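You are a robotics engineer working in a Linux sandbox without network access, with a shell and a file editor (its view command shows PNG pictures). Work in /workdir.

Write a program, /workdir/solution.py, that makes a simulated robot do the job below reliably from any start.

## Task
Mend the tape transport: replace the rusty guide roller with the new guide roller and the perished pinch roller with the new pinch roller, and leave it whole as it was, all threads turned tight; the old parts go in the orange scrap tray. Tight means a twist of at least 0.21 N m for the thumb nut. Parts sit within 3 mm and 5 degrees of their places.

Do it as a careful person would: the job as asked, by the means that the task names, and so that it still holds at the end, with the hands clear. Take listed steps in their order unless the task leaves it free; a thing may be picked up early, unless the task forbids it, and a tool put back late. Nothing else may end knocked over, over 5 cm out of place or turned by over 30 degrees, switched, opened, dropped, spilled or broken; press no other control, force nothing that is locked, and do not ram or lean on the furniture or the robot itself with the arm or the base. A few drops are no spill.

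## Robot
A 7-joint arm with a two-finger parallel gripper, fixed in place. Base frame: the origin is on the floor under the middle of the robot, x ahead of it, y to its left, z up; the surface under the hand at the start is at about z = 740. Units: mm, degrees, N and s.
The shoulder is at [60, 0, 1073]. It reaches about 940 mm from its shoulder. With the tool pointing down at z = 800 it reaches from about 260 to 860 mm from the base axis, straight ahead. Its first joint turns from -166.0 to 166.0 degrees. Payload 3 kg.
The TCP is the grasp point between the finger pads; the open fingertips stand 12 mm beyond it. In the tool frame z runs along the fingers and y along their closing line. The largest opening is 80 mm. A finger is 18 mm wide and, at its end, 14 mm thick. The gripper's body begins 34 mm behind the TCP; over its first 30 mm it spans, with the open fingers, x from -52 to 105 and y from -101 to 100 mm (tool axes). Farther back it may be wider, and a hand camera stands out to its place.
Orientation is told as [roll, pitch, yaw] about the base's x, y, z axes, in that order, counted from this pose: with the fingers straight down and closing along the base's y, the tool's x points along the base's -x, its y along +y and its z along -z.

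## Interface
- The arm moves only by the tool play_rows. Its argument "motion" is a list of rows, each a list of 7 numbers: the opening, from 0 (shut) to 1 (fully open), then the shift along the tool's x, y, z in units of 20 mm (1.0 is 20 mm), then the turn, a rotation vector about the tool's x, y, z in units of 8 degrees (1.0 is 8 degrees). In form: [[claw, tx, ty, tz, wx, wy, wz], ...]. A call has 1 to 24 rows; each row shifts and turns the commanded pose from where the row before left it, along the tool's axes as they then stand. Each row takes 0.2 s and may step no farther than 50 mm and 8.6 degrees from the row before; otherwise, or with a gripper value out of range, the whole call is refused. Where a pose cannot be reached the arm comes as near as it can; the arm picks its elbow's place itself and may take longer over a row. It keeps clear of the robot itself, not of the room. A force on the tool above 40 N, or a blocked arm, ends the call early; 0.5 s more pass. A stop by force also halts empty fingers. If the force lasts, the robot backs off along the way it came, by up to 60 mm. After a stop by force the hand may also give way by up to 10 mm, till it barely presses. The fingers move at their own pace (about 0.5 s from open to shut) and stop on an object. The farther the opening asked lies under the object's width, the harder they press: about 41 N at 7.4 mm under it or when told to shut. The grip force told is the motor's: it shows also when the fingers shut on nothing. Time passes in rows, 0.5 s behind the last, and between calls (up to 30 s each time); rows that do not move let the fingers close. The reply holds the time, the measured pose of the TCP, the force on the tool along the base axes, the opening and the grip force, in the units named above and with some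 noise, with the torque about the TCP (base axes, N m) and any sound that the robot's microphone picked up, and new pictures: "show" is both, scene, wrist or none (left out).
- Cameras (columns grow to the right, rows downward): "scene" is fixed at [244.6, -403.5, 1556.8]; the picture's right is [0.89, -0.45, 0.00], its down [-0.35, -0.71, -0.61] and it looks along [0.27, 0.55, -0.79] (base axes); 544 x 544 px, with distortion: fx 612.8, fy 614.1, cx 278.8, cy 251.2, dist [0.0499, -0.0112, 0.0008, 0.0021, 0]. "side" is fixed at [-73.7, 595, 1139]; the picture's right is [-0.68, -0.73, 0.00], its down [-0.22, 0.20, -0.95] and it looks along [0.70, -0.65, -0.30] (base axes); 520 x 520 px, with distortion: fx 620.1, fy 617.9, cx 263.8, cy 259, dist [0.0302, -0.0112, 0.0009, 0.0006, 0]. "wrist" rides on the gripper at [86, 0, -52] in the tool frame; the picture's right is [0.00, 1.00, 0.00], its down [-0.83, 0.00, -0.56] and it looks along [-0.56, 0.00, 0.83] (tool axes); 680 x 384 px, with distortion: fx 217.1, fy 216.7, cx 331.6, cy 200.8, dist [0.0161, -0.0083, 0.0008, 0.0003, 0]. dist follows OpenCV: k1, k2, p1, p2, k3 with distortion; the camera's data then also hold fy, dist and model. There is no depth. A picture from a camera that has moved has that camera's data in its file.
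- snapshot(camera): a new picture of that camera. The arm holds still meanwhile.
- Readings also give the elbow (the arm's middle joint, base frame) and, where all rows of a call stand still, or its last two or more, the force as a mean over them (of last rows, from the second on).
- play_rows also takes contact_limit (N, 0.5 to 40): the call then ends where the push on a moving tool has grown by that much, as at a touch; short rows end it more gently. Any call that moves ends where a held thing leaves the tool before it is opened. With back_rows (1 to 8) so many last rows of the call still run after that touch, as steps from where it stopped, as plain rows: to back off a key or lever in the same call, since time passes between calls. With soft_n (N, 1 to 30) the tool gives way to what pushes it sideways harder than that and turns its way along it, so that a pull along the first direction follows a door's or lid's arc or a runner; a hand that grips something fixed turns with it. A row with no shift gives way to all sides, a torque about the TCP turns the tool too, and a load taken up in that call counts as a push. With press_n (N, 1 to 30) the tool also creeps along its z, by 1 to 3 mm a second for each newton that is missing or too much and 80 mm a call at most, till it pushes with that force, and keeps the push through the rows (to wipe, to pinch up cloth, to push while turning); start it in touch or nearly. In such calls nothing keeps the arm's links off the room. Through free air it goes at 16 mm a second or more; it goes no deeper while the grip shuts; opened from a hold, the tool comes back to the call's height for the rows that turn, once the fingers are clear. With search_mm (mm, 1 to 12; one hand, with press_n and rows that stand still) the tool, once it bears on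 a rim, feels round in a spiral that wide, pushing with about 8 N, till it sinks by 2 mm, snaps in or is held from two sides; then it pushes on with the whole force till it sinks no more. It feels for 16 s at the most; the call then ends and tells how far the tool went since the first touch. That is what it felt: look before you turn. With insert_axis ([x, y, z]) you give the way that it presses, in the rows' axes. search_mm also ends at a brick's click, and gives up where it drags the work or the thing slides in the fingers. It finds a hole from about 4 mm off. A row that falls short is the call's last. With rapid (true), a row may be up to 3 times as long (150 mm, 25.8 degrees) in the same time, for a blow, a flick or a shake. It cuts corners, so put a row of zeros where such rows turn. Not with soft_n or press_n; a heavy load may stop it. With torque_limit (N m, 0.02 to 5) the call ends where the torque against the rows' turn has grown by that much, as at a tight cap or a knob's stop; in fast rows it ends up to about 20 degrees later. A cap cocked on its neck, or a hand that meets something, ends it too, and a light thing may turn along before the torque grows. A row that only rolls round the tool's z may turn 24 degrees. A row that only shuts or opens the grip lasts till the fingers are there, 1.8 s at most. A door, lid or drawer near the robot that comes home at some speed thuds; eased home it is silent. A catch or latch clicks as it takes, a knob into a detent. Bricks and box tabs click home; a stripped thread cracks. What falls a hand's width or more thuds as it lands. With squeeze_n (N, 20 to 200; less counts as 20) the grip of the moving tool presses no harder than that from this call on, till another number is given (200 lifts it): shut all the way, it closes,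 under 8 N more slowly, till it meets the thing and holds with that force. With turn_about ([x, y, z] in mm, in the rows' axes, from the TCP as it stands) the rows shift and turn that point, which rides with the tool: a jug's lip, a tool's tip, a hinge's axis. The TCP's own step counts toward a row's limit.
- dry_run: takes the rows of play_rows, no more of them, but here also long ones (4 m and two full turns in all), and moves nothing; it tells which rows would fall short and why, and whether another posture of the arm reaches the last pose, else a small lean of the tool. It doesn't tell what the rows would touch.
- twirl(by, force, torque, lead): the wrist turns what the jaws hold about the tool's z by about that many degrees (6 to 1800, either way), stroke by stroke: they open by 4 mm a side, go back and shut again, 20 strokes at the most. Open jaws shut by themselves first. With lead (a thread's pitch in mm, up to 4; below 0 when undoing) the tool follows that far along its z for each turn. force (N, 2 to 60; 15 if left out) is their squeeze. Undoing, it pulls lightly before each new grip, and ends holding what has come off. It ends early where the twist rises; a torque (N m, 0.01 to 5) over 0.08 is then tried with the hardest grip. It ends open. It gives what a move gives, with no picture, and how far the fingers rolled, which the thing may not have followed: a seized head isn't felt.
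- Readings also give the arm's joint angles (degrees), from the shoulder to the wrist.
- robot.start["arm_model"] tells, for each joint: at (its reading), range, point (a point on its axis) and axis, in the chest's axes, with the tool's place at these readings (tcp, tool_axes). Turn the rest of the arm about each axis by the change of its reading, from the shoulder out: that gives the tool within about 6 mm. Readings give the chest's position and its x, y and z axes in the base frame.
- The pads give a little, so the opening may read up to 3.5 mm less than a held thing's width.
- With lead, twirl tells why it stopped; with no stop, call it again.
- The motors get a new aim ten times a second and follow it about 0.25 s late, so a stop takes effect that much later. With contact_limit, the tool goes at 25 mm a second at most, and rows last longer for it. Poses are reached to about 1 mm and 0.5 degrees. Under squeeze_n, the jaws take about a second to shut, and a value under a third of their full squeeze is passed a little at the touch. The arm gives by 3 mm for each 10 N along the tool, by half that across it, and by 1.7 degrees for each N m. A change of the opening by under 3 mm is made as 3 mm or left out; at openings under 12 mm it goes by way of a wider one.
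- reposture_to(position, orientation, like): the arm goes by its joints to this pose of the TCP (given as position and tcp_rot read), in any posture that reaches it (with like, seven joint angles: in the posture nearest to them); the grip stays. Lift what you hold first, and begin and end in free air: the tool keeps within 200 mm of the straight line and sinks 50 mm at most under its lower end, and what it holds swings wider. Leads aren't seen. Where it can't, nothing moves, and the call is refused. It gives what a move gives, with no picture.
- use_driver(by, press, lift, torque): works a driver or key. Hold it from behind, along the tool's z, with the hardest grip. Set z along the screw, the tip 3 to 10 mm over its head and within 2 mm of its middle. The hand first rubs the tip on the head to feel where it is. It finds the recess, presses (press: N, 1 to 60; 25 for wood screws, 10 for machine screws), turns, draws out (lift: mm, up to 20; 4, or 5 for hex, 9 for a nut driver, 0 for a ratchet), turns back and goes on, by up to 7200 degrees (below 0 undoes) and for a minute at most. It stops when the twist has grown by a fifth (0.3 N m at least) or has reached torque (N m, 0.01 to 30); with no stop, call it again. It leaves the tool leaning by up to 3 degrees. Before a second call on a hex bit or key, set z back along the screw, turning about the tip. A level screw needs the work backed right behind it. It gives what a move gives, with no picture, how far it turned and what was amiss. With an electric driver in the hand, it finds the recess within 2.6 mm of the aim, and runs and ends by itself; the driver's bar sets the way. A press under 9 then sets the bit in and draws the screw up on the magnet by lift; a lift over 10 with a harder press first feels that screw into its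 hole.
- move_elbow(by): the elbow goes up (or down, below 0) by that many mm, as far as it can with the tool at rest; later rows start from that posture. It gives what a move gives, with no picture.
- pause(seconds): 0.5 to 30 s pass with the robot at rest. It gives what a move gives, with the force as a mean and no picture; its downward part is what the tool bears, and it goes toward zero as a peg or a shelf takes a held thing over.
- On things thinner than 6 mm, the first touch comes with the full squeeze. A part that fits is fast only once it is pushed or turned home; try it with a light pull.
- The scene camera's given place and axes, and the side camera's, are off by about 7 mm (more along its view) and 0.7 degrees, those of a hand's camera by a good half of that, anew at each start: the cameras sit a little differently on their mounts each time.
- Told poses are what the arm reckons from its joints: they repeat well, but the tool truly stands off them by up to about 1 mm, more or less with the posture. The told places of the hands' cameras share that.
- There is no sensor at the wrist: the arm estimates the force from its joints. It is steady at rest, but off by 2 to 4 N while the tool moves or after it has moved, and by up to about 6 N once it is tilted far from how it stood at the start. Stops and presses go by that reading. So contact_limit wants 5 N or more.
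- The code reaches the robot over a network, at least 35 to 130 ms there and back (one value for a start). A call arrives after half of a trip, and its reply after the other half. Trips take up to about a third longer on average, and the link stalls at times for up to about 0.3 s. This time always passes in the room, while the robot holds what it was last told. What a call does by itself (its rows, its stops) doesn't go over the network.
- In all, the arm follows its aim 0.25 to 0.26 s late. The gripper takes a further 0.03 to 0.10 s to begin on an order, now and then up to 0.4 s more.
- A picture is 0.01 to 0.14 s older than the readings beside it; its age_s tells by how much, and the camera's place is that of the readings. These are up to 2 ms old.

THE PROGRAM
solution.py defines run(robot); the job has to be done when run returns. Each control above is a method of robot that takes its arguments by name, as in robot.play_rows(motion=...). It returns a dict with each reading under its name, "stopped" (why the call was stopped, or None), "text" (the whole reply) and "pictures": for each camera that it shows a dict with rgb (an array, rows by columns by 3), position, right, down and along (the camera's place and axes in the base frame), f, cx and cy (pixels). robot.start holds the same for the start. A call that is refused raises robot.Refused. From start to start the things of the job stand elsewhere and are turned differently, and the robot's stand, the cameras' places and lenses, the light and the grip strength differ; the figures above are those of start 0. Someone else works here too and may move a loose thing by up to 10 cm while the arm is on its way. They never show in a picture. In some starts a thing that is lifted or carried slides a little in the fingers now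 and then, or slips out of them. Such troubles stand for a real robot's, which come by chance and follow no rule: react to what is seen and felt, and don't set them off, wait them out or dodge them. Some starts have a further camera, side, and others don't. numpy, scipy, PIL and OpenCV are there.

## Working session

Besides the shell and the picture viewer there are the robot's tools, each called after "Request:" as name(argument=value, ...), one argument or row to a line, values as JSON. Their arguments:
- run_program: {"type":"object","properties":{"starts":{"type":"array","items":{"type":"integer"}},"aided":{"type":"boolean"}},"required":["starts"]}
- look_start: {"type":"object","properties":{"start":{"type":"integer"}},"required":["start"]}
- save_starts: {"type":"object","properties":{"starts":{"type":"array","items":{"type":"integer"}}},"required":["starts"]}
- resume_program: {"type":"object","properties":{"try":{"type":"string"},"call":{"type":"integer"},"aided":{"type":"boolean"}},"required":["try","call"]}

Start 0 reads:
time_s: 0.0
position: [437.0, 321.0, 1041.7]
tcp_rot: [0.1, 0.0, -0.1]
ft_force: [0.0, 0.0, 0.0]
torque: [0.0, 0.0, 0.0]
grip_width: 80.1
grip_force: 0.1
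joint angles: [40.4, -7.0, 0.0, 131.3, 0.1, 55.7, 40.4]
elbow: [92.9, 28.0, 1396.9]
chest position: [-0.0, -0.1, 1073.0]
chest axes: [[1.0, -0.0002, 0.0], [0.0002, 1.0, 0.0], [0.0, 0.0, 1.0]]
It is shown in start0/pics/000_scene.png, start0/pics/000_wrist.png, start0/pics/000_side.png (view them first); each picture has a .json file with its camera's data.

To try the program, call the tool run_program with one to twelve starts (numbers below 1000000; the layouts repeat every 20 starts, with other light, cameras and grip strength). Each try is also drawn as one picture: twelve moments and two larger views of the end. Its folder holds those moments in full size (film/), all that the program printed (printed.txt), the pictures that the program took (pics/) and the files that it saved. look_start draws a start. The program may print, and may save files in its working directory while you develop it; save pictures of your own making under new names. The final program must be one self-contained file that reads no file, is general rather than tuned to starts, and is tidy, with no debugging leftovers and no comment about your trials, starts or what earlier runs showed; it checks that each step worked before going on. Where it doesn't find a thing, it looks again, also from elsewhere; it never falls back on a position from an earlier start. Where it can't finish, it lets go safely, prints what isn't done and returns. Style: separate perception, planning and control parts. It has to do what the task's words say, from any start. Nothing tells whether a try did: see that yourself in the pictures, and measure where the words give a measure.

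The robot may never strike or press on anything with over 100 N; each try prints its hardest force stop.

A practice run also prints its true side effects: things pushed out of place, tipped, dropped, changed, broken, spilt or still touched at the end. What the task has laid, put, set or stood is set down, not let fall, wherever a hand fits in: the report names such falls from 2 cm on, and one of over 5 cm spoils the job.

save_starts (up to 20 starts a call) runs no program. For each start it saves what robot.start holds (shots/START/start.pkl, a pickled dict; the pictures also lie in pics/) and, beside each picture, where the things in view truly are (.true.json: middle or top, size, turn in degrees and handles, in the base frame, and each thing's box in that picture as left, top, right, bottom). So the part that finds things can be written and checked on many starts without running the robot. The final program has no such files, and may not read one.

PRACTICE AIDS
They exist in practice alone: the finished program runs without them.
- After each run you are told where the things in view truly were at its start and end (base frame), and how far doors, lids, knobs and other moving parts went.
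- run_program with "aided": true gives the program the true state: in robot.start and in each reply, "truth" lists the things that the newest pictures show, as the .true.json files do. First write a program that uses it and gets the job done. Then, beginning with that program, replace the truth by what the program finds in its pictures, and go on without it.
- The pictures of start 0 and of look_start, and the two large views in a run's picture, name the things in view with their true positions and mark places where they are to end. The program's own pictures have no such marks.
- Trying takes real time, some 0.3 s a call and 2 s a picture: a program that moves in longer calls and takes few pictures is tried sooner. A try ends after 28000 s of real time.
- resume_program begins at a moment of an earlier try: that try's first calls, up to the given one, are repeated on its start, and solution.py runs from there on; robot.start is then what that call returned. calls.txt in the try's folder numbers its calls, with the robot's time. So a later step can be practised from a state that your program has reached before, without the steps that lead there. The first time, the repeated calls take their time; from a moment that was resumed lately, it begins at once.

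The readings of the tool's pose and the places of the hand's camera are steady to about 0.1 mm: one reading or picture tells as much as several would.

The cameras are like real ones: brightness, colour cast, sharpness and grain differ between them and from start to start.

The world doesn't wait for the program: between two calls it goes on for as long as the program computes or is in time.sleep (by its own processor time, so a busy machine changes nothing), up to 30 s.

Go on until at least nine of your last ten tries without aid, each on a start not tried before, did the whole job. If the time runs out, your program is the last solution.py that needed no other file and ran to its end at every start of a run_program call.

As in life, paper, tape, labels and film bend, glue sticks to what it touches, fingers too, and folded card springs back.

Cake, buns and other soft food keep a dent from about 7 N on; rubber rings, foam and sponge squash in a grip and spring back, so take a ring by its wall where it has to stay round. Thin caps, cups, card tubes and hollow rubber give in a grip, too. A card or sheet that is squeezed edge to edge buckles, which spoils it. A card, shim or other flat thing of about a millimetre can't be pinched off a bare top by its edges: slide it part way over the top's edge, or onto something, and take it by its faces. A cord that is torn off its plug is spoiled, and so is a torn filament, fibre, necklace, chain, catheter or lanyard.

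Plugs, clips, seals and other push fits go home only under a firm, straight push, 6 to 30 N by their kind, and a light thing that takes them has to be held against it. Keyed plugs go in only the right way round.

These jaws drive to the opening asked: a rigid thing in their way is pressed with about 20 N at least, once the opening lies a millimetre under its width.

```bash
cd /workdir; ls -laR . | head -50; cat start0/pics/*.json; nproc; free -g; python3 -c "import cv2, numpy, scipy; print(cv2.__version__, numpy.__version__, scipy.__version__)"; python3 --version; pip list 2>/dev/null
```

```text
.:
total 16
drwxr-xr-x  4 agent agent 4096 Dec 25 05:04 .
drwxr-xr-x 22 root  root  4096 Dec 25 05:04 ..
drwxr-xr-x  2 agent agent 4096 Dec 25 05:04 pics
drwxr-xr-x  3 agent agent 4096 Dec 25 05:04 start0

./pics:
total 8
drwxr-xr-x 2 agent agent 4096 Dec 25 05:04 .
drwxr-xr-x 4 agent agent 4096 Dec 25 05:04 ..

./start0:
total 12
drwxr-xr-x 3 agent agent 4096 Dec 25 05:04 .
drwxr-xr-x 4 agent agent 4096 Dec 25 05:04 ..
drwxr-xr-x 2 agent agent 4096 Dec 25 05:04 pics

./start0/pics:
total 1220
drwxr-xr-x 2 agent agent   4096 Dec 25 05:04 .
drwxr-xr-x 3 agent agent   4096 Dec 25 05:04 ..
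-rw-r--r-- 1 agent agent    275 Jan  1  1970 000_scene.json
-rw-r--r-- 1 agent agent 443920 Jan  1  1970 000_scene.png
-rw-r--r-- 1 agent agent    275 Jan  1  1970 000_side.json
-rw-r--r-- 1 agent agent 396198 Jan  1  1970 000_side.png
-rw-r--r-- 1 agent agent    269 Jan  1  1970 000_wrist.json
-rw-r--r-- 1 agent agent 384398 Jan  1  1970 000_wrist.png
{"position": [244.6, -403.5, 1556.8], "right": [0.8943, -0.4475, 0.0], "down": [-0.3536, -0.7066, -0.6129], "along": [0.2743, 0.5481, -0.7901], "f": 612.8, "cx": 278.8, "cy": 251.2, "fy": 614.1, "dist": [0.0499, -0.0112, 0.0008, 0.0021, 0], "model": "radial", "age_s": 0.037}{"position": [-73.7, 595.0, 1139.0], "right": [-0.6822, -0.7312, 0.0], "down": [-0.2171, 0.2025, -0.9549], "along": [0.6982, -0.6514, -0.2969], "f": 620.1, "cx": 263.8, "cy": 259.0, "fy": 617.9, "dist": [0.0302, -0.0112, 0.0009, 0.0006, 0], "model": "radial", "age_s": 0.045}{"position": [351.3, 320.8, 1093.2], "right": [-0.0001, 1.0, 0.002], "down": [0.8269, -0.001, 0.5623], "along": [0.5623, 0.0016, -0.827], "f": 217.1, "cx": 331.6, "cy": 200.8, "fy": 216.7, "dist": [0.0161, -0.0083, 0.0008, 0.0003, 0], "model": "radial", "age_s": 0.039}2
               total        used        free      shared  buff/cache   available
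Mem:               3           0           3           0           0           3
Swap:              0           0           0
4.12.0 2.3.5 1.16.1
Python 3.13.15
```

View /workdir/start0/pics/000_scene.png

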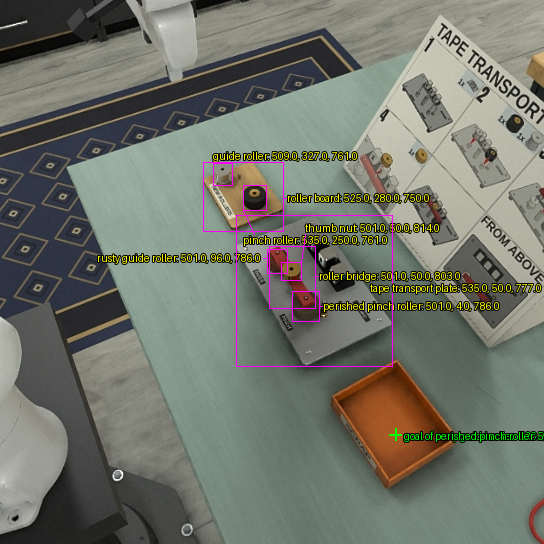

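View /workdir/start0/pics/000_wrist.png

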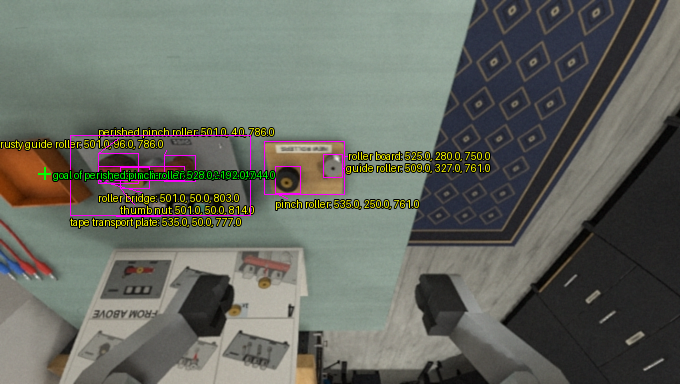

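View /workdir/start0/pics/000_side.png

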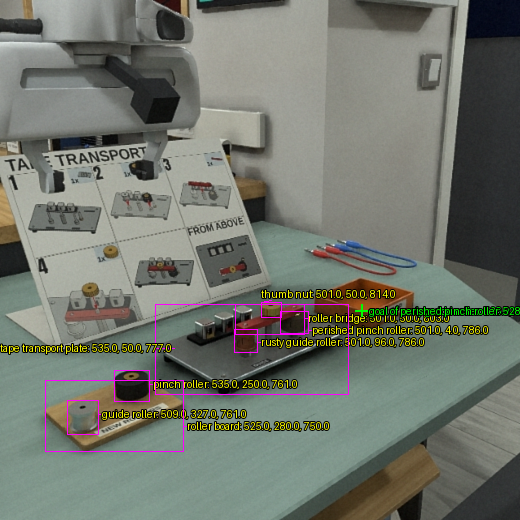

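Request:
save_starts(
  starts=[0,1,2,3,4,5,6,7,8,9,10,11,12,13,14,15,16,17,18,19],
)

```text
shots/0: start.pkl, pics/000_scene.true.json, pics/000_wrist.true.json, pics/000_side.true.json
shots/1: start.pkl, pics/000_scene.true.json, pics/000_wrist.true.json, pics/000_side.true.json
shots/2: start.pkl, pics/000_scene.true.json, pics/000_wrist.true.json, pics/000_side.true.json
shots/3: start.pkl, pics/000_scene.true.json, pics/000_wrist.true.json, pics/000_side.true.json
shots/4: start.pkl, pics/000_scene.true.json, pics/000_wrist.true.json, pics/000_side.true.json
shots/5: start.pkl, pics/000_scene.true.json, pics/000_wrist.true.json, pics/000_side.true.json
shots/6: start.pkl, pics/000_scene.true.json, pics/000_wrist.true.json, pics/000_side.true.json
shots/7: start.pkl, pics/000_scene.true.json, pics/000_wrist.true.json, pics/000_side.true.json
shots/8: start.pkl, pics/000_scene.true.json, pics/000_wrist.true.json, pics/000_side.true.json
shots/9: start.pkl, pics/000_scene.true.json, pics/000_wrist.true.json, pics/000_side.true.json
shots/10: start.pkl, pics/000_scene.true.json, pics/000_wrist.true.json, pics/000_side.true.json
shots/11: start.pkl, pics/000_scene.true.json, pics/000_wrist.true.json, pics/000_side.true.json
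shots/12: start.pkl, pics/000_scene.true.json, pics/000_wrist.true.json, pics/000_side.true.json
shots/13: start.pkl, pics/000_scene.true.json, pics/000_wrist.true.json, pics/000_side.true.json
shots/14: start.pkl, pics/000_scene.true.json, pics/000_wrist.true.json, pics/000_side.true.json
shots/15: start.pkl, pics/000_scene.true.json, pics/000_wrist.true.json, pics/000_side.true.json
shots/16: start.pkl, pics/000_scene.true.json, pics/000_wrist.true.json, pics/000_side.true.json
shots/17: start.pkl, pics/000_scene.true.json, pics/000_wrist.true.json, pics/000_side.true.json
shots/18: start.pkl, pics/000_scene.true.json, pics/000_wrist.true.json, pics/000_side.true.json
shots/19: start.pkl, pics/000_scene.true.json, pics/000_wrist.true.json, pics/000_side.true.json
```

```bash
cd /workdir; ls -R shots/0; for c in scene wrist side; do cat shots/0/pics/000_$c.true.json; echo; done; python3 -c "
import pickle
d=pickle.load(open('shots/0/start.pkl','rb'))
for k,v in d.items():
    if k=='pictures':
        for c,p in v.items(): print(c,{a:(b if a!='rgb' else b.shape) for a,b in p.items()})
    else: print(k,repr(v))
"
```

```text
shots/0:
pics
start.pkl

shots/0/pics:
000_scene.json
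000_scene.png
000_scene.true.json
000_side.json
000_side.png
000_side.true.json
000_wrist.json
000_wrist.png
000_wrist.true.json
{"time_s": 0.0, "things": [{"name": "guide roller", "centre": [509.0, 327.0, 761.0], "size": [31.0, 31.0, 24.0], "yaw": 131.0, "tilt": 0, "foot_top_z": [749.0, 773.0], "box": [213, 163, 232, 185]}, {"name": "pinch roller", "centre": [535.0, 250.0, 761.0], "size": [40.0, 40.0, 24.0], "yaw": -90.0, "tilt": 0, "foot_top_z": [749.0, 773.0], "box": [243, 185, 266, 210]}, {"name": "roller bridge", "centre": [501.0, 50.0, 803.0], "size": [112.0, 18.0, 8.0], "yaw": -90.0, "tilt": 0, "foot_top_z": [799.0, 807.0], "box": [269, 246, 315, 308]}, {"name": "thumb nut", "centre": [501.0, 50.0, 814.0], "size": [28.0, 28.0, 15.0], "yaw": -90.0, "tilt": 0, "foot_top_z": [807.0, 822.0], "box": [281, 262, 301, 280]}, {"name": "rusty guide roller", "centre": [501.0, 96.0, 786.0], "size": [31.0, 31.0, 24.0], "yaw": -90.0, "tilt": 0, "foot_top_z": [774.0, 798.0], "box": [267, 249, 287, 273]}, {"name": "perished pinch roller", "centre": [501.0, 4.0, 786.0], "size": [40.0, 40.0, 24.0], "yaw": -90.0, "tilt": 0, "foot_top_z": [774.0, 798.0], "box": [292, 291, 319, 321]}, {"name": "orange scrap tray", "top": [528.0, -192.0, 744.0], "size": [122.0, 102.0], "yaw": -87.0}, {"name": "roller board", "centre": [525.0, 280.0, 750.0], "size": [130.0, 100.0, 21.0], "yaw": -90.0, "tilt": 0, "foot_top_z": [740.0, 761.0], "box": [203, 162, 283, 231]}, {"name": "tape transport plate", "centre": [535.0, 50.0, 777.0], "size": [240.0, 150.0, 75.0], "yaw": -90.0, "tilt": 0, "foot_top_z": [740.0, 815.0], "box": [236, 215, 392, 366]}]}
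{"time_s": 0.0, "things": [{"name": "guide roller", "centre": [509.0, 327.0, 761.0], "size": [31.0, 31.0, 24.0], "yaw": 131.0, "tilt": 0, "foot_top_z": [749.0, 773.0], "box": [323, 154, 342, 177]}, {"name": "pinch roller", "centre": [535.0, 250.0, 761.0], "size": [40.0, 40.0, 24.0], "yaw": -90.0, "tilt": 0, "foot_top_z": [749.0, 773.0], "box": [275, 166, 300, 193]}, {"name": "roller bridge", "centre": [501.0, 50.0, 803.0], "size": [112.0, 18.0, 8.0], "yaw": -90.0, "tilt": 0, "foot_top_z": [799.0, 807.0], "box": [98, 166, 184, 180]}, {"name": "thumb nut", "centre": [501.0, 50.0, 814.0], "size": [28.0, 28.0, 15.0], "yaw": -90.0, "tilt": 0, "foot_top_z": [807.0, 822.0], "box": [120, 167, 149, 188]}, {"name": "rusty guide roller", "centre": [501.0, 96.0, 786.0], "size": [31.0, 31.0, 24.0], "yaw": -90.0, "tilt": 0, "foot_top_z": [774.0, 798.0], "box": [164, 155, 195, 181]}, {"name": "perished pinch roller", "centre": [501.0, 4.0, 786.0], "size": [40.0, 40.0, 24.0], "yaw": -90.0, "tilt": 0, "foot_top_z": [774.0, 798.0], "box": [98, 153, 138, 183]}, {"name": "orange scrap tray", "top": [528.0, -192.0, 744.0], "size": [122.0, 102.0], "yaw": -87.0}, {"name": "roller board", "centre": [525.0, 280.0, 750.0], "size": [130.0, 100.0, 21.0], "yaw": -90.0, "tilt": 0, "foot_top_z": [740.0, 761.0], "box": [264, 141, 344, 194]}, {"name": "tape transport plate", "centre": [535.0, 50.0, 777.0], "size": [240.0, 150.0, 75.0], "yaw": -90.0, "tilt": 0, "foot_top_z": [740.0, 815.0], "box": [70, 135, 250, 215]}]}
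{"time_s": 0.0, "things": [{"name": "guide roller", "centre": [509.0, 327.0, 761.0], "size": [31.0, 31.0, 24.0], "yaw": 131.0, "tilt": 0, "foot_top_z": [749.0, 773.0], "box": [67, 400, 98, 434]}, {"name": "pinch roller", "centre": [535.0, 250.0, 761.0], "size": [40.0, 40.0, 24.0], "yaw": -90.0, "tilt": 0, "foot_top_z": [749.0, 773.0], "box": [114, 370, 149, 401]}, {"name": "roller bridge", "centre": [501.0, 50.0, 803.0], "size": [112.0, 18.0, 8.0], "yaw": -90.0, "tilt": 0, "foot_top_z": [799.0, 807.0], "box": [235, 304, 304, 334]}, {"name": "thumb nut", "centre": [501.0, 50.0, 814.0], "size": [28.0, 28.0, 15.0], "yaw": -90.0, "tilt": 0, "foot_top_z": [807.0, 822.0], "box": [261, 302, 281, 317]}, {"name": "rusty guide roller", "centre": [501.0, 96.0, 786.0], "size": [31.0, 31.0, 24.0], "yaw": -90.0, "tilt": 0, "foot_top_z": [774.0, 798.0], "box": [234, 329, 257, 352]}, {"name": "perished pinch roller", "centre": [501.0, 4.0, 786.0], "size": [40.0, 40.0, 24.0], "yaw": -90.0, "tilt": 0, "foot_top_z": [774.0, 798.0], "box": [280, 311, 308, 333]}, {"name": "orange scrap tray", "top": [528.0, -192.0, 744.0], "size": [122.0, 102.0], "yaw": -87.0}, {"name": "roller board", "centre": [525.0, 280.0, 750.0], "size": [130.0, 100.0, 21.0], "yaw": -90.0, "tilt": 0, "foot_top_z": [740.0, 761.0], "box": [45, 380, 183, 451]}, {"name": "tape transport plate", "centre": [535.0, 50.0, 777.0], "size": [240.0, 150.0, 75.0], "yaw": -90.0, "tilt": 0, "foot_top_z": [740.0, 815.0], "box": [155, 304, 348, 394]}]}
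stopped None
text 'time_s: 0.0\nposition: [437.0, 321.0, 1041.7]\ntcp_rot: [0.1, 0.0, -0.1]\nft_force: [0.0, 0.0, 0.0]\ntorque: [0.0, 0.0, 0.0]\ngrip_width: 80.1\ngrip_force: 0.1\njoint angles: [40.4, -7.0, 0.0, 131.3, 0.1, 55.7, 40.4]\nelbow: [92.9, 28.0, 1396.9]\nchest position: [-0.0, -0.1, 1073.0]\nchest axes: [[1.0, -0.0002, 0.0], [0.0002, 1.0, 0.0], [0.0, 0.0, 1.0]]'
time_s 0.0
position [437.0, 321.0, 1041.7]
tcp_rot [0.1, 0.0, -0.1]
ft_force [0.0, 0.0, 0.0]
torque [0.0, 0.0, 0.0]
grip_width 80.1
grip_force 0.1
joint angles [40.4, -7.0, 0.0, 131.3, 0.1, 55.7, 40.4]
elbow [92.9, 28.0, 1396.9]
chest position [-0.0, -0.1, 1073.0]
chest axes [[1.0, -0.0002, 0.0], [0.0002, 1.0, 0.0], [0.0, 0.0, 1.0]]
scene {'position': array([ 244.6, -403.5, 1556.8]), 'right': array([ 0.8943, -0.4475,  0.    ]), 'down': array([-0.3536, -0.7066, -0.6129]), 'along': array([ 0.2743,  0.5481, -0.7901]), 'f': 612.8, 'cx': 278.8, 'cy': 251.2, 'fy': 614.1, 'dist': array([ 0.0499, -0.0112,  0.0008,  0.0021,  0.    ]), 'model': 'radial', 'age_s': 0.037, 'rgb': (544, 544, 3)}
wrist {'position': array([ 351.3,  320.8, 1093.2]), 'right': array([-1.e-04,  1.e+00,  2.e-03]), 'down': array([ 0.8269, -0.001 ,  0.5623]), 'along': array([ 0.5623,  0.0016, -0.827 ]), 'f': 217.1, 'cx': 331.6, 'cy': 200.8, 'fy': 216.7, 'dist': array([ 0.0161, -0.0083,  0.0008,  0.0003,  0.    ]), 'model': 'radial', 'age_s': 0.039, 'rgb': (384, 680, 3)}
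side {'position': array([ -73.7,  595. , 1139. ]), 'right': array([-0.6822, -0.7312,  0.    ]), 'down': array([-0.2171,  0.2025, -0.9549]), 'along': array([ 0.6982, -0.6514, -0.2969]), 'f': 620.1, 'cx': 263.8, 'cy': 259.0, 'fy': 617.9, 'dist': array([ 0.0302, -0.0112,  0.0009,  0.0006,  0.    ]), 'model': 'radial', 'age_s': 0.045, 'rgb': (520, 520, 3)}
arm_model {'at': [40.41, -7.0, -0.01, 131.27, 0.07, 55.71, 40.44], 'range': [[-164.0, 164.0], [-99.0, 99.0], [-164.0, 164.0], [6.0, 174.0], [-164.0, 164.0], [-33.0, 179.0], [-209.0, 119.0]], 'point': [[60.0, 0.0, 0.0], [60.0, 0.0, 0.0], [30.7, -25.0, 313.6], [93.0, 28.1, 323.7], [370.1, 263.9, 175.7], [370.1, 263.9, 175.7], [437.1, 321.0, 68.7]], 'axis': [[0.0, 0.0, 1.0], [-0.6483, 0.7614, 0.0], [-0.0928, -0.079, 0.9925], [-0.6481, 0.7616, 0.0], [0.6294, 0.5356, -0.5631], [-0.6476, 0.762, 0.001], [-0.0004, 0.001, -1.0]], 'slides': [False, False, False, False, False, False, False], 'tcp': [437.1, 321.1, -31.3], 'tool_axes': [[-1.0, 0.0015, 0.0004], [0.0015, 1.0, 0.001], [-0.0004, 0.001, -1.0]]}
```

```bash
cd /workdir; python3 -c "
import pickle,json,glob
for s in range(20):
    d=pickle.load(open(f'shots/{s}/start.pkl','rb'))
    th={}
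    for f in glob.glob(f'shots/{s}/pics/*.true.json'):
        for t in json.load(open(f))['things']: th[t['name']]=t
    print('==',s,d['position'],d['tcp_rot'],list(d['pictures']),[ (p['rgb'].shape,p['f']) for p in d['pictures'].values()], d['pictures']['scene']['position'])
    for n,t in sorted(th.items()):
        print('   ',n,t.get('centre',t.get('top')),t['size'],t['yaw'],t.get('foot_top_z'))
"
python3 -c "
import cv2,numpy as np
for c in ['scene','wrist','side']:
    ims=[cv2.resize(cv2.imread(f'/workdir/shots/{s}/pics/000_{c}.png'),(500,500) if c!='wrist' else (680,384)) for s in range(20)]
    for k in range(0,20,4 if c!='wrist' else 4):
        g=ims[k:k+4]
        cv2.imwrite(f'/tmp/m_{c}_{k}.png',np.vstack([np.hstack(g[:2]),np.hstack(g[2:])]))
"
```

```text
== 0 [437.0, 321.0, 1041.7] [0.1, 0.0, -0.1] ['scene', 'wrist', 'side'] [((544, 544, 3), 612.8), ((384, 680, 3), 217.1), ((520, 520, 3), 620.1)] [ 244.6 -403.5 1556.8]
    guide roller [509.0, 327.0, 761.0] [31.0, 31.0, 24.0] 131.0 [749.0, 773.0]
    orange scrap tray [528.0, -192.0, 744.0] [122.0, 102.0] -87.0 None
    perished pinch roller [501.0, 4.0, 786.0] [40.0, 40.0, 24.0] -90.0 [774.0, 798.0]
    pinch roller [535.0, 250.0, 761.0] [40.0, 40.0, 24.0] -90.0 [749.0, 773.0]
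    roller board [525.0, 280.0, 750.0] [130.0, 100.0, 21.0] -90.0 [740.0, 761.0]
    roller bridge [501.0, 50.0, 803.0] [112.0, 18.0, 8.0] -90.0 [799.0, 807.0]
    rusty guide roller [501.0, 96.0, 786.0] [31.0, 31.0, 24.0] -90.0 [774.0, 798.0]
    tape transport plate [535.0, 50.0, 777.0] [240.0, 150.0, 75.0] -90.0 [740.0, 815.0]
    thumb nut [501.0, 50.0, 814.0] [28.0, 28.0, 15.0] -90.0 [807.0, 822.0]
== 1 [374.4, 308.7, 1074.7] [0.0, 0.0, -0.1] ['scene', 'wrist', 'side'] [((544, 544, 3), 569.6), ((384, 680, 3), 217.1), ((520, 520, 3), 645.3)] [ 436.4 -202.3 1564.7]
    guide roller [213.0, 524.0, 761.0] [31.0, 31.0, 24.0] 84.0 [749.0, 773.0]
    orange scrap tray [626.0, 208.0, 744.0] [122.0, 102.0] -63.0 None
    perished pinch roller [457.0, 322.0, 786.0] [40.0, 40.0, 24.0] -45.0 [774.0, 798.0]
    pinch roller [305.0, 470.0, 761.0] [40.0, 40.0, 24.0] -84.0 [749.0, 773.0]
    roller board [288.0, 518.0, 750.0] [130.0, 100.0, 21.0] -43.0 [740.0, 761.0]
    roller bridge [425.0, 354.0, 803.0] [112.0, 18.0, 8.0] -45.0 [799.0, 807.0]
    rusty guide roller [392.0, 387.0, 786.0] [31.0, 31.0, 24.0] -45.0 [774.0, 798.0]
    scrap tray [626.0, 208.0, 755.0] [130.0, 110.0, 30.0] -63.0 [740.0, 770.0]
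    tape transport plate [449.0, 378.0, 777.0] [240.0, 150.0, 75.0] -45.0 [740.0, 815.0]
    thumb nut [425.0, 354.0, 814.0] [28.0, 28.0, 15.0] -45.0 [807.0, 822.0]
== 2 [401.5, -272.3, 1015.9] [0.0, 0.0, 0.0] ['scene', 'wrist', 'side'] [((544, 544, 3), 638.7), ((384, 680, 3), 217.1), ((520, 520, 3), 694.8)] [ 239.9  617.7 1367.1]
    guide roller [513.0, 262.0, 761.0] [31.0, 31.0, 24.0] 150.0 [749.0, 773.0]
    orange scrap tray [533.0, -254.0, 744.0] [122.0, 102.0] -93.0 None
    perished pinch roller [501.0, -46.0, 786.0] [40.0, 40.0, 24.0] -90.0 [774.0, 798.0]
    pinch roller [501.0, 156.0, 758.0] [40.0, 40.0, 24.0] -127.0 [735.0, 781.0]
    pole board [600.0, -341.0, 653.0] [200.0, 200.0, 16.0] -90.0 [645.0, 661.0]Traceback (most recent call last):
  File "<string>", line 10, in <module>
    print('   ',n,t.get('centre',t.get('top')),t['size'],t['yaw'],t.get('foot_top_z'))
                                               ~^^^^^^^^
KeyError: 'size'
```

```bash
cd /workdir; python3 -c "
import pickle,json,glob
for s in range(2,20):
    d=pickle.load(open(f'shots/{s}/start.pkl','rb'))
    th={}
    for f in glob.glob(f'shots/{s}/pics/*.true.json'):
        for t in json.load(open(f))['things']: th[t['name']]=t
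    print('==',s,d['position'],d['tcp_rot'],list(d['pictures']), d['pictures']['scene']['position'],d['pictures']['wrist']['f'])
    for n,t in sorted(th.items()):
        if n in('rusty guide roller','perished pinch roller','roller bridge','scrap tray'): continue
        print('   ',n,[int(v) for v in t.get('centre',t.get('top',[]))],t.get('size') if n not in ('guide roller','pinch roller','thumb nut','roller board','tape transport plate') else '',t.get('yaw'),t.get('tilt'), '' if 'size' in t else t)
"

```

```text
== 2 [401.5, -272.3, 1015.9] [0.0, 0.0, 0.0] ['scene', 'wrist', 'side'] [ 239.9  617.7 1367.1] 217.1
    guide roller [513, 262, 761]  150.0 0 
    orange scrap tray [533, -254, 744] [122.0, 102.0] -93.0 None 
    pinch roller [501, 156, 758]  -127.0 27 
    pole board [600, -341, 653] [200.0, 200.0, 16.0] -90.0 0 
    red patch lead [679, -435, 743] None None None {'name': 'red patch lead', 'centre': [679.0, -435.0, 743.0], 'corners': [[758.0, -455.0, 747.0], [758.0, -415.0, 747.0], [617.0, -418.0, 742.0], [617.0, -452.0, 742.0]], 'top_z': 747.0, 'box': [232, 135, 307, 161]}
    tape transport plate [535, 0, 777]  -90.0 0 
    thumb nut [501, 0, 814]  -90.0 0 
== 3 [396.4, -279.1, 1027.3] [0.0, 0.1, 0.1] ['scene', 'wrist', 'side'] [  24.7  747.3 1634.9] 217.1
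    guide roller [485, 214, 761]  -90.0 0 
    orange scrap tray [471, -276, 744] [122.0, 102.0] -98.0 None 
    pinch roller [469, 108, 759]  -150.0 31 
    red patch lead [629, -485, 743] None None None {'name': 'red patch lead', 'centre': [629.0, -485.0, 743.0], 'corners': [[708.0, -505.0, 747.0], [708.0, -465.0, 747.0], [567.0, -468.0, 742.0], [567.0, -502.0, 742.0]], 'top_z': 747.0, 'box': [261, 135, 330, 164]}
    tape transport plate [485, -50, 777]  -90.0 0 
    thumb nut [451, -50, 814]  -90.0 0 
== 4 [178.9, 515.0, 1045.6] [0.0, 0.0, 0.0] ['scene', 'wrist', 'side'] [ 725.8 -199.  1323. ] 217.1
    guide roller [199, 542, 758]  -95.0 27 
    orange scrap tray [539, 286, 744] [122.0, 102.0] -68.0 None 
    pinch roller [163, 664, 756]  -145.0 18 
    roller board [216, 607, 750]  -41.0 0 
    tape transport plate [378, 449, 777]  -45.0 0 
    thumb nut [354, 425, 814]  -45.0 0 
== 5 [504.0, -132.8, 1102.7] [0.0, 0.0, 0.1] ['scene', 'wrist', 'side'] [ 167.2 1029.2 1526. ] 217.1
    guide roller [475, 259, 761]  -61.0 0 
    orange scrap tray [523, -206, 744] [122.0, 102.0] -105.0 None 
    pinch roller [462, 349, 758]  117.0 27 
    tape transport plate [535, 50, 777]  -90.0 0 
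    thumb nut [501, 50, 814]  -90.0 0 
== 6 [380.6, 301.1, 1035.3] [-0.1, 0.0, 0.1] ['scene', 'wrist', 'side'] [-193.   494.8 1550.9] 217.1
    guide roller [153, 662, 761]  39.0 0 
    orange scrap tray [575, 309, 744] [122.0, 102.0] -64.0 None 
    pinch roller [220, 608, 761]  64.0 0 
    tape transport plate [378, 520, 777]  -45.0 0 
    thumb nut [354, 496, 814]  -45.0 0 
== 7 [145.2, 382.8, 1057.4] [0.0, -0.1, 0.1] ['scene', 'wrist', 'side'] [ 453.9 -542.2 1712.2] 217.1
    guide roller [177, 551, 758]  90.0 29 
    orange scrap tray [620, 211, 744] [122.0, 102.0] -49.0 None 
    pinch roller [227, 497, 757]  38.0 24 
    roller board [247, 563, 750]  -46.0 0 
    tape transport plate [414, 414, 777]  -45.0 0 
    thumb nut [390, 390, 814]  -45.0 0 
== 8 [332.6, 449.7, 1062.0] [-0.1, -0.1, 0.1] ['scene', 'wrist', 'side'] [ -96.7  584.5 1570.5] 217.1
    guide roller [237, 741, 761]  -45.0 0 
    orange scrap tray [617, 365, 744] [122.0, 102.0] -42.0 None 
    pinch roller [252, 675, 761]  -179.0 0 
    roller board [254, 710, 750]  -45.0 0 
    tape transport plate [414, 555, 777]  -45.0 0 
    thumb nut [390, 531, 814]  -45.0 0 
== 9 [342.1, 443.3, 1053.4] [0.1, 0.0, 0.0] ['scene', 'wrist', 'side'] [-193.2  758.9 1365.9] 217.1
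    guide roller [256, 546, 761]  -47.0 0 
    orange scrap tray [642, 250, 744] [122.0, 102.0] -62.0 None 
    pinch roller [200, 597, 759]  54.0 31 
    roller board [277, 596, 750]  -49.0 0 
    tape transport leaflet [647, 647, 873] [420.0, 193.0, 265.0] -45.0 0 
    tape transport plate [449, 449, 777]  -45.0 0 
    thumb nut [425, 425, 814]  -45.0 0 
== 10 [482.0, -56.4, 1033.6] [0.0, 0.0, 0.0] ['scene', 'wrist', 'side'] [-515.2 -733.8 1626. ] 217.1
    guide roller [587, -182, 761]  45.0 0 
    orange scrap tray [204, -548, 744] [122.0, 102.0] -129.0 None 
    pinch roller [559, -127, 757]  54.0 25 
    roller board [534, -208, 750]  -135.0 0 
    tape transport plate [378, -378, 777]  -135.0 0 
    thumb nut [354, -354, 814]  -135.0 0 
== 11 [437.7, 209.4, 1046.9] [0.0, 0.0, 0.0] ['scene', 'wrist', 'side'] [ 180.1 -396.2 1538. ] 217.1
    guide roller [472, 334, 761]  -86.0 0 
    orange scrap tray [542, -159, 744] [122.0, 102.0] -100.0 None 
    pinch roller [529, 303, 761]  -89.0 0 
    roller board [518, 333, 750]  -89.0 0 
    tape transport leaflet [815, 100, 873] [420.0, 193.0, 265.0] -90.0 0 
    tape transport plate [535, 100, 777]  -90.0 0 
    thumb nut [501, 100, 814]  -90.0 0 
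== 12 [105.6, 441.1, 1061.3] [0.0, 0.0, 0.0] ['scene', 'wrist', 'side'] [ 654.7 -240.9 1470.8] 217.1
    guide roller [221, 542, 761]  50.0 0 
    orange scrap tray [632, 209, 744] [122.0, 102.0] -35.0 None 
    pinch roller [313, 464, 758]  -15.0 28 
    roller board [279, 534, 750]  -45.0 0 
    thumb nut [425, 354, 814]  -45.0 0 
== 13 [429.1, 225.7, 1030.4] [0.0, 0.0, 0.0] ['scene', 'wrist', 'side'] [-158.6  675.9 1485.5] 217.1
    guide roller [212, 652, 761]  19.0 0 
    orange scrap tray [617, 293, 744] [122.0, 102.0] -28.0 None 
    pinch roller [274, 604, 761]  -54.0 0 
    tape transport plate [413, 485, 777]  -45.0 0 
    thumb nut [389, 460, 814]  -45.0 0 
== 14 [427.4, -230.1, 1005.3] [0.0, 0.0, -0.1] ['scene', 'wrist', 'side'] [ 346.9  453.8 1560. ] 217.1
    guide roller [633, 286, 761]  22.0 0 
    orange scrap tray [684, -279, 744] [122.0, 102.0] -98.0 None 
    pinch roller [652, 225, 761]  -93.0 0 
    tape transport plate [685, 0, 777]  -90.0 0 
    thumb nut [651, 0, 814]  -90.0 0 
== 15 [392.7, 399.2, 1023.6] [0.0, 0.0, 0.0] ['scene', 'wrist', 'side'] [ 570.8 -172.8 1536.5] 217.1
    guide roller [200, 558, 761]  108.0 0 
    orange scrap tray [598, 222, 744] [122.0, 102.0] -64.0 None 
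    pinch roller [272, 555, 761]  -45.0 0 
    roller board [244, 569, 750]  -45.0 0 
    tape transport leaflet [611, 611, 873] [420.0, 193.0, 265.0] -45.0 0 
    tape transport plate [414, 414, 777]  -45.0 0 
    thumb nut [390, 390, 814]  -45.0 0 
== 16 [127.4, 375.8, 1080.8] [0.0, 0.0, 0.0] ['scene', 'wrist', 'side'] [-169.7  688.2 1575.7] 217.1
    guide roller [200, 572, 752]  -42.0 0 
    orange scrap tray [547, 281, 744] [122.0, 102.0] -25.0 None 
    pinch roller [91, 650, 761]  135.0 0 
    roller board [136, 663, 750]  -51.0 0 
    tape transport plate [343, 484, 777]  -45.0 0 
    thumb nut [319, 460, 814]  -45.0 0 
== 17 [416.5, 248.9, 1039.9] [0.0, 0.0, 0.0] ['scene', 'wrist', 'side'] [-257.1  577.3 1407.7] 217.1
    guide roller [177, 564, 761]  -148.0 0 
    orange scrap tray [548, 269, 744] [122.0, 102.0] -43.0 None 
    pinch roller [224, 525, 761]  73.0 0 
    tape transport plate [378, 449, 777]  -45.0 0 
    thumb nut [354, 425, 814]  -45.0 0 
== 18 [87.0, 490.1, 1062.6] [0.0, 0.0, 0.0] ['scene', 'wrist', 'side'] [ 600.3 -514.2 1714.1] 217.1
    guide roller [242, 590, 761]  66.0 0 
    orange scrap tray [603, 208, 744] [122.0, 102.0] -25.0 None 
    pinch roller [251, 479, 759]  -37.0 31 
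    roller board [275, 535, 750]  -44.0 0 
    thumb nut [425, 354, 814]  -45.0 0 
== 19 [463.9, 247.9, 1082.6] [0.1, -0.1, 0.0] ['scene', 'wrist', 'side'] [ -71.7  582.7 1575.7] 217.1
    guide roller [263, 653, 761]  20.0 0 
    orange scrap tray [617, 295, 744] [122.0, 102.0] -43.0 None 
    pinch roller [200, 598, 757]  10.0 24 
    tape transport plate [414, 484, 777]  -45.0 0 
    thumb nut [390, 460, 814]  -45.0 0 
```

View /tmp/m_scene_0.png

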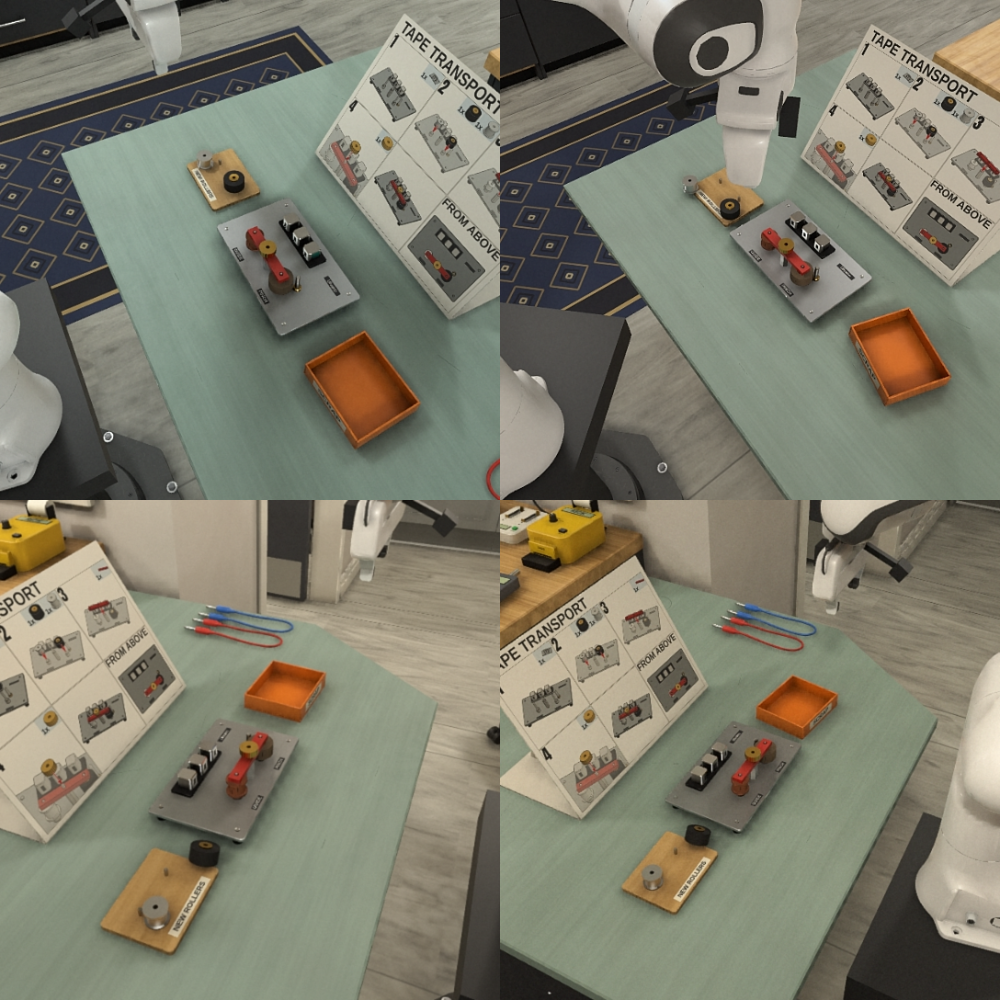

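```bash
cd /workdir; mkdir -p dev; cat > dev/crop0.py <<'E'
import cv2,numpy as np,json,glob
rows=[]
for s in range(20):
    r=[]
    for c in ['scene','side','wrist']:
        im=cv2.imread(f'shots/{s}/pics/000_{c}.png')
        th={t['name']:t for t in json.load(open(f'shots/{s}/pics/000_{c}.true.json'))['things']}
        bs=[th[n]['box'] for n in ('guide roller','pinch roller','roller board') if n in th]
        if not bs: r.append(np.zeros((260,260,3),np.uint8)); continue
        b=np.array(bs); x0,y0=b[:,:2].min(0); x1,y1=b[:,2:].max(0)
        cx,cy=(x0+x1)/2,(y0+y1)/2; h=max(x1-x0,y1-y0)/2+12
        M=np.array([[130/h,0,130-cx*130/h],[0,130/h,130-cy*130/h]])
        o=cv2.warpAffine(im,M,(260,260),flags=cv2.INTER_CUBIC)
        cv2.putText(o,f'{s}',(3,16),0,0.6,(0,255,255),2)
        r.append(o)
    rows.append(np.hstack(r))
for k in range(2):
    g=rows[k*10:k*10+10]
    cv2.imwrite(f'/tmp/b{k}.png',np.hstack([np.vstack(g[:5]),np.vstack(g[5:])]))
E
python3 dev/crop0.py
```

```text
Traceback (most recent call last):
  File "/workdir/dev/crop0.py", line 8, in <module>
    bs=[th[n]['box'] for n in ('guide roller','pinch roller','roller board') if n in th]
        ~~~~~^^^^^^^
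KeyError: 'box'
```

View /tmp/b0.png

```text
The path /tmp/b0.png does not exist. Please provide a valid path.
```

View /tmp/b1.png

```text
The path /tmp/b1.png does not exist. Please provide a valid path.
```

```bash
cd /workdir; sed -i "s/if n in th\]/if n in th and 'box' in th[n]]/" dev/crop0.py; python3 dev/crop0.py
```

```text
(no output)
```

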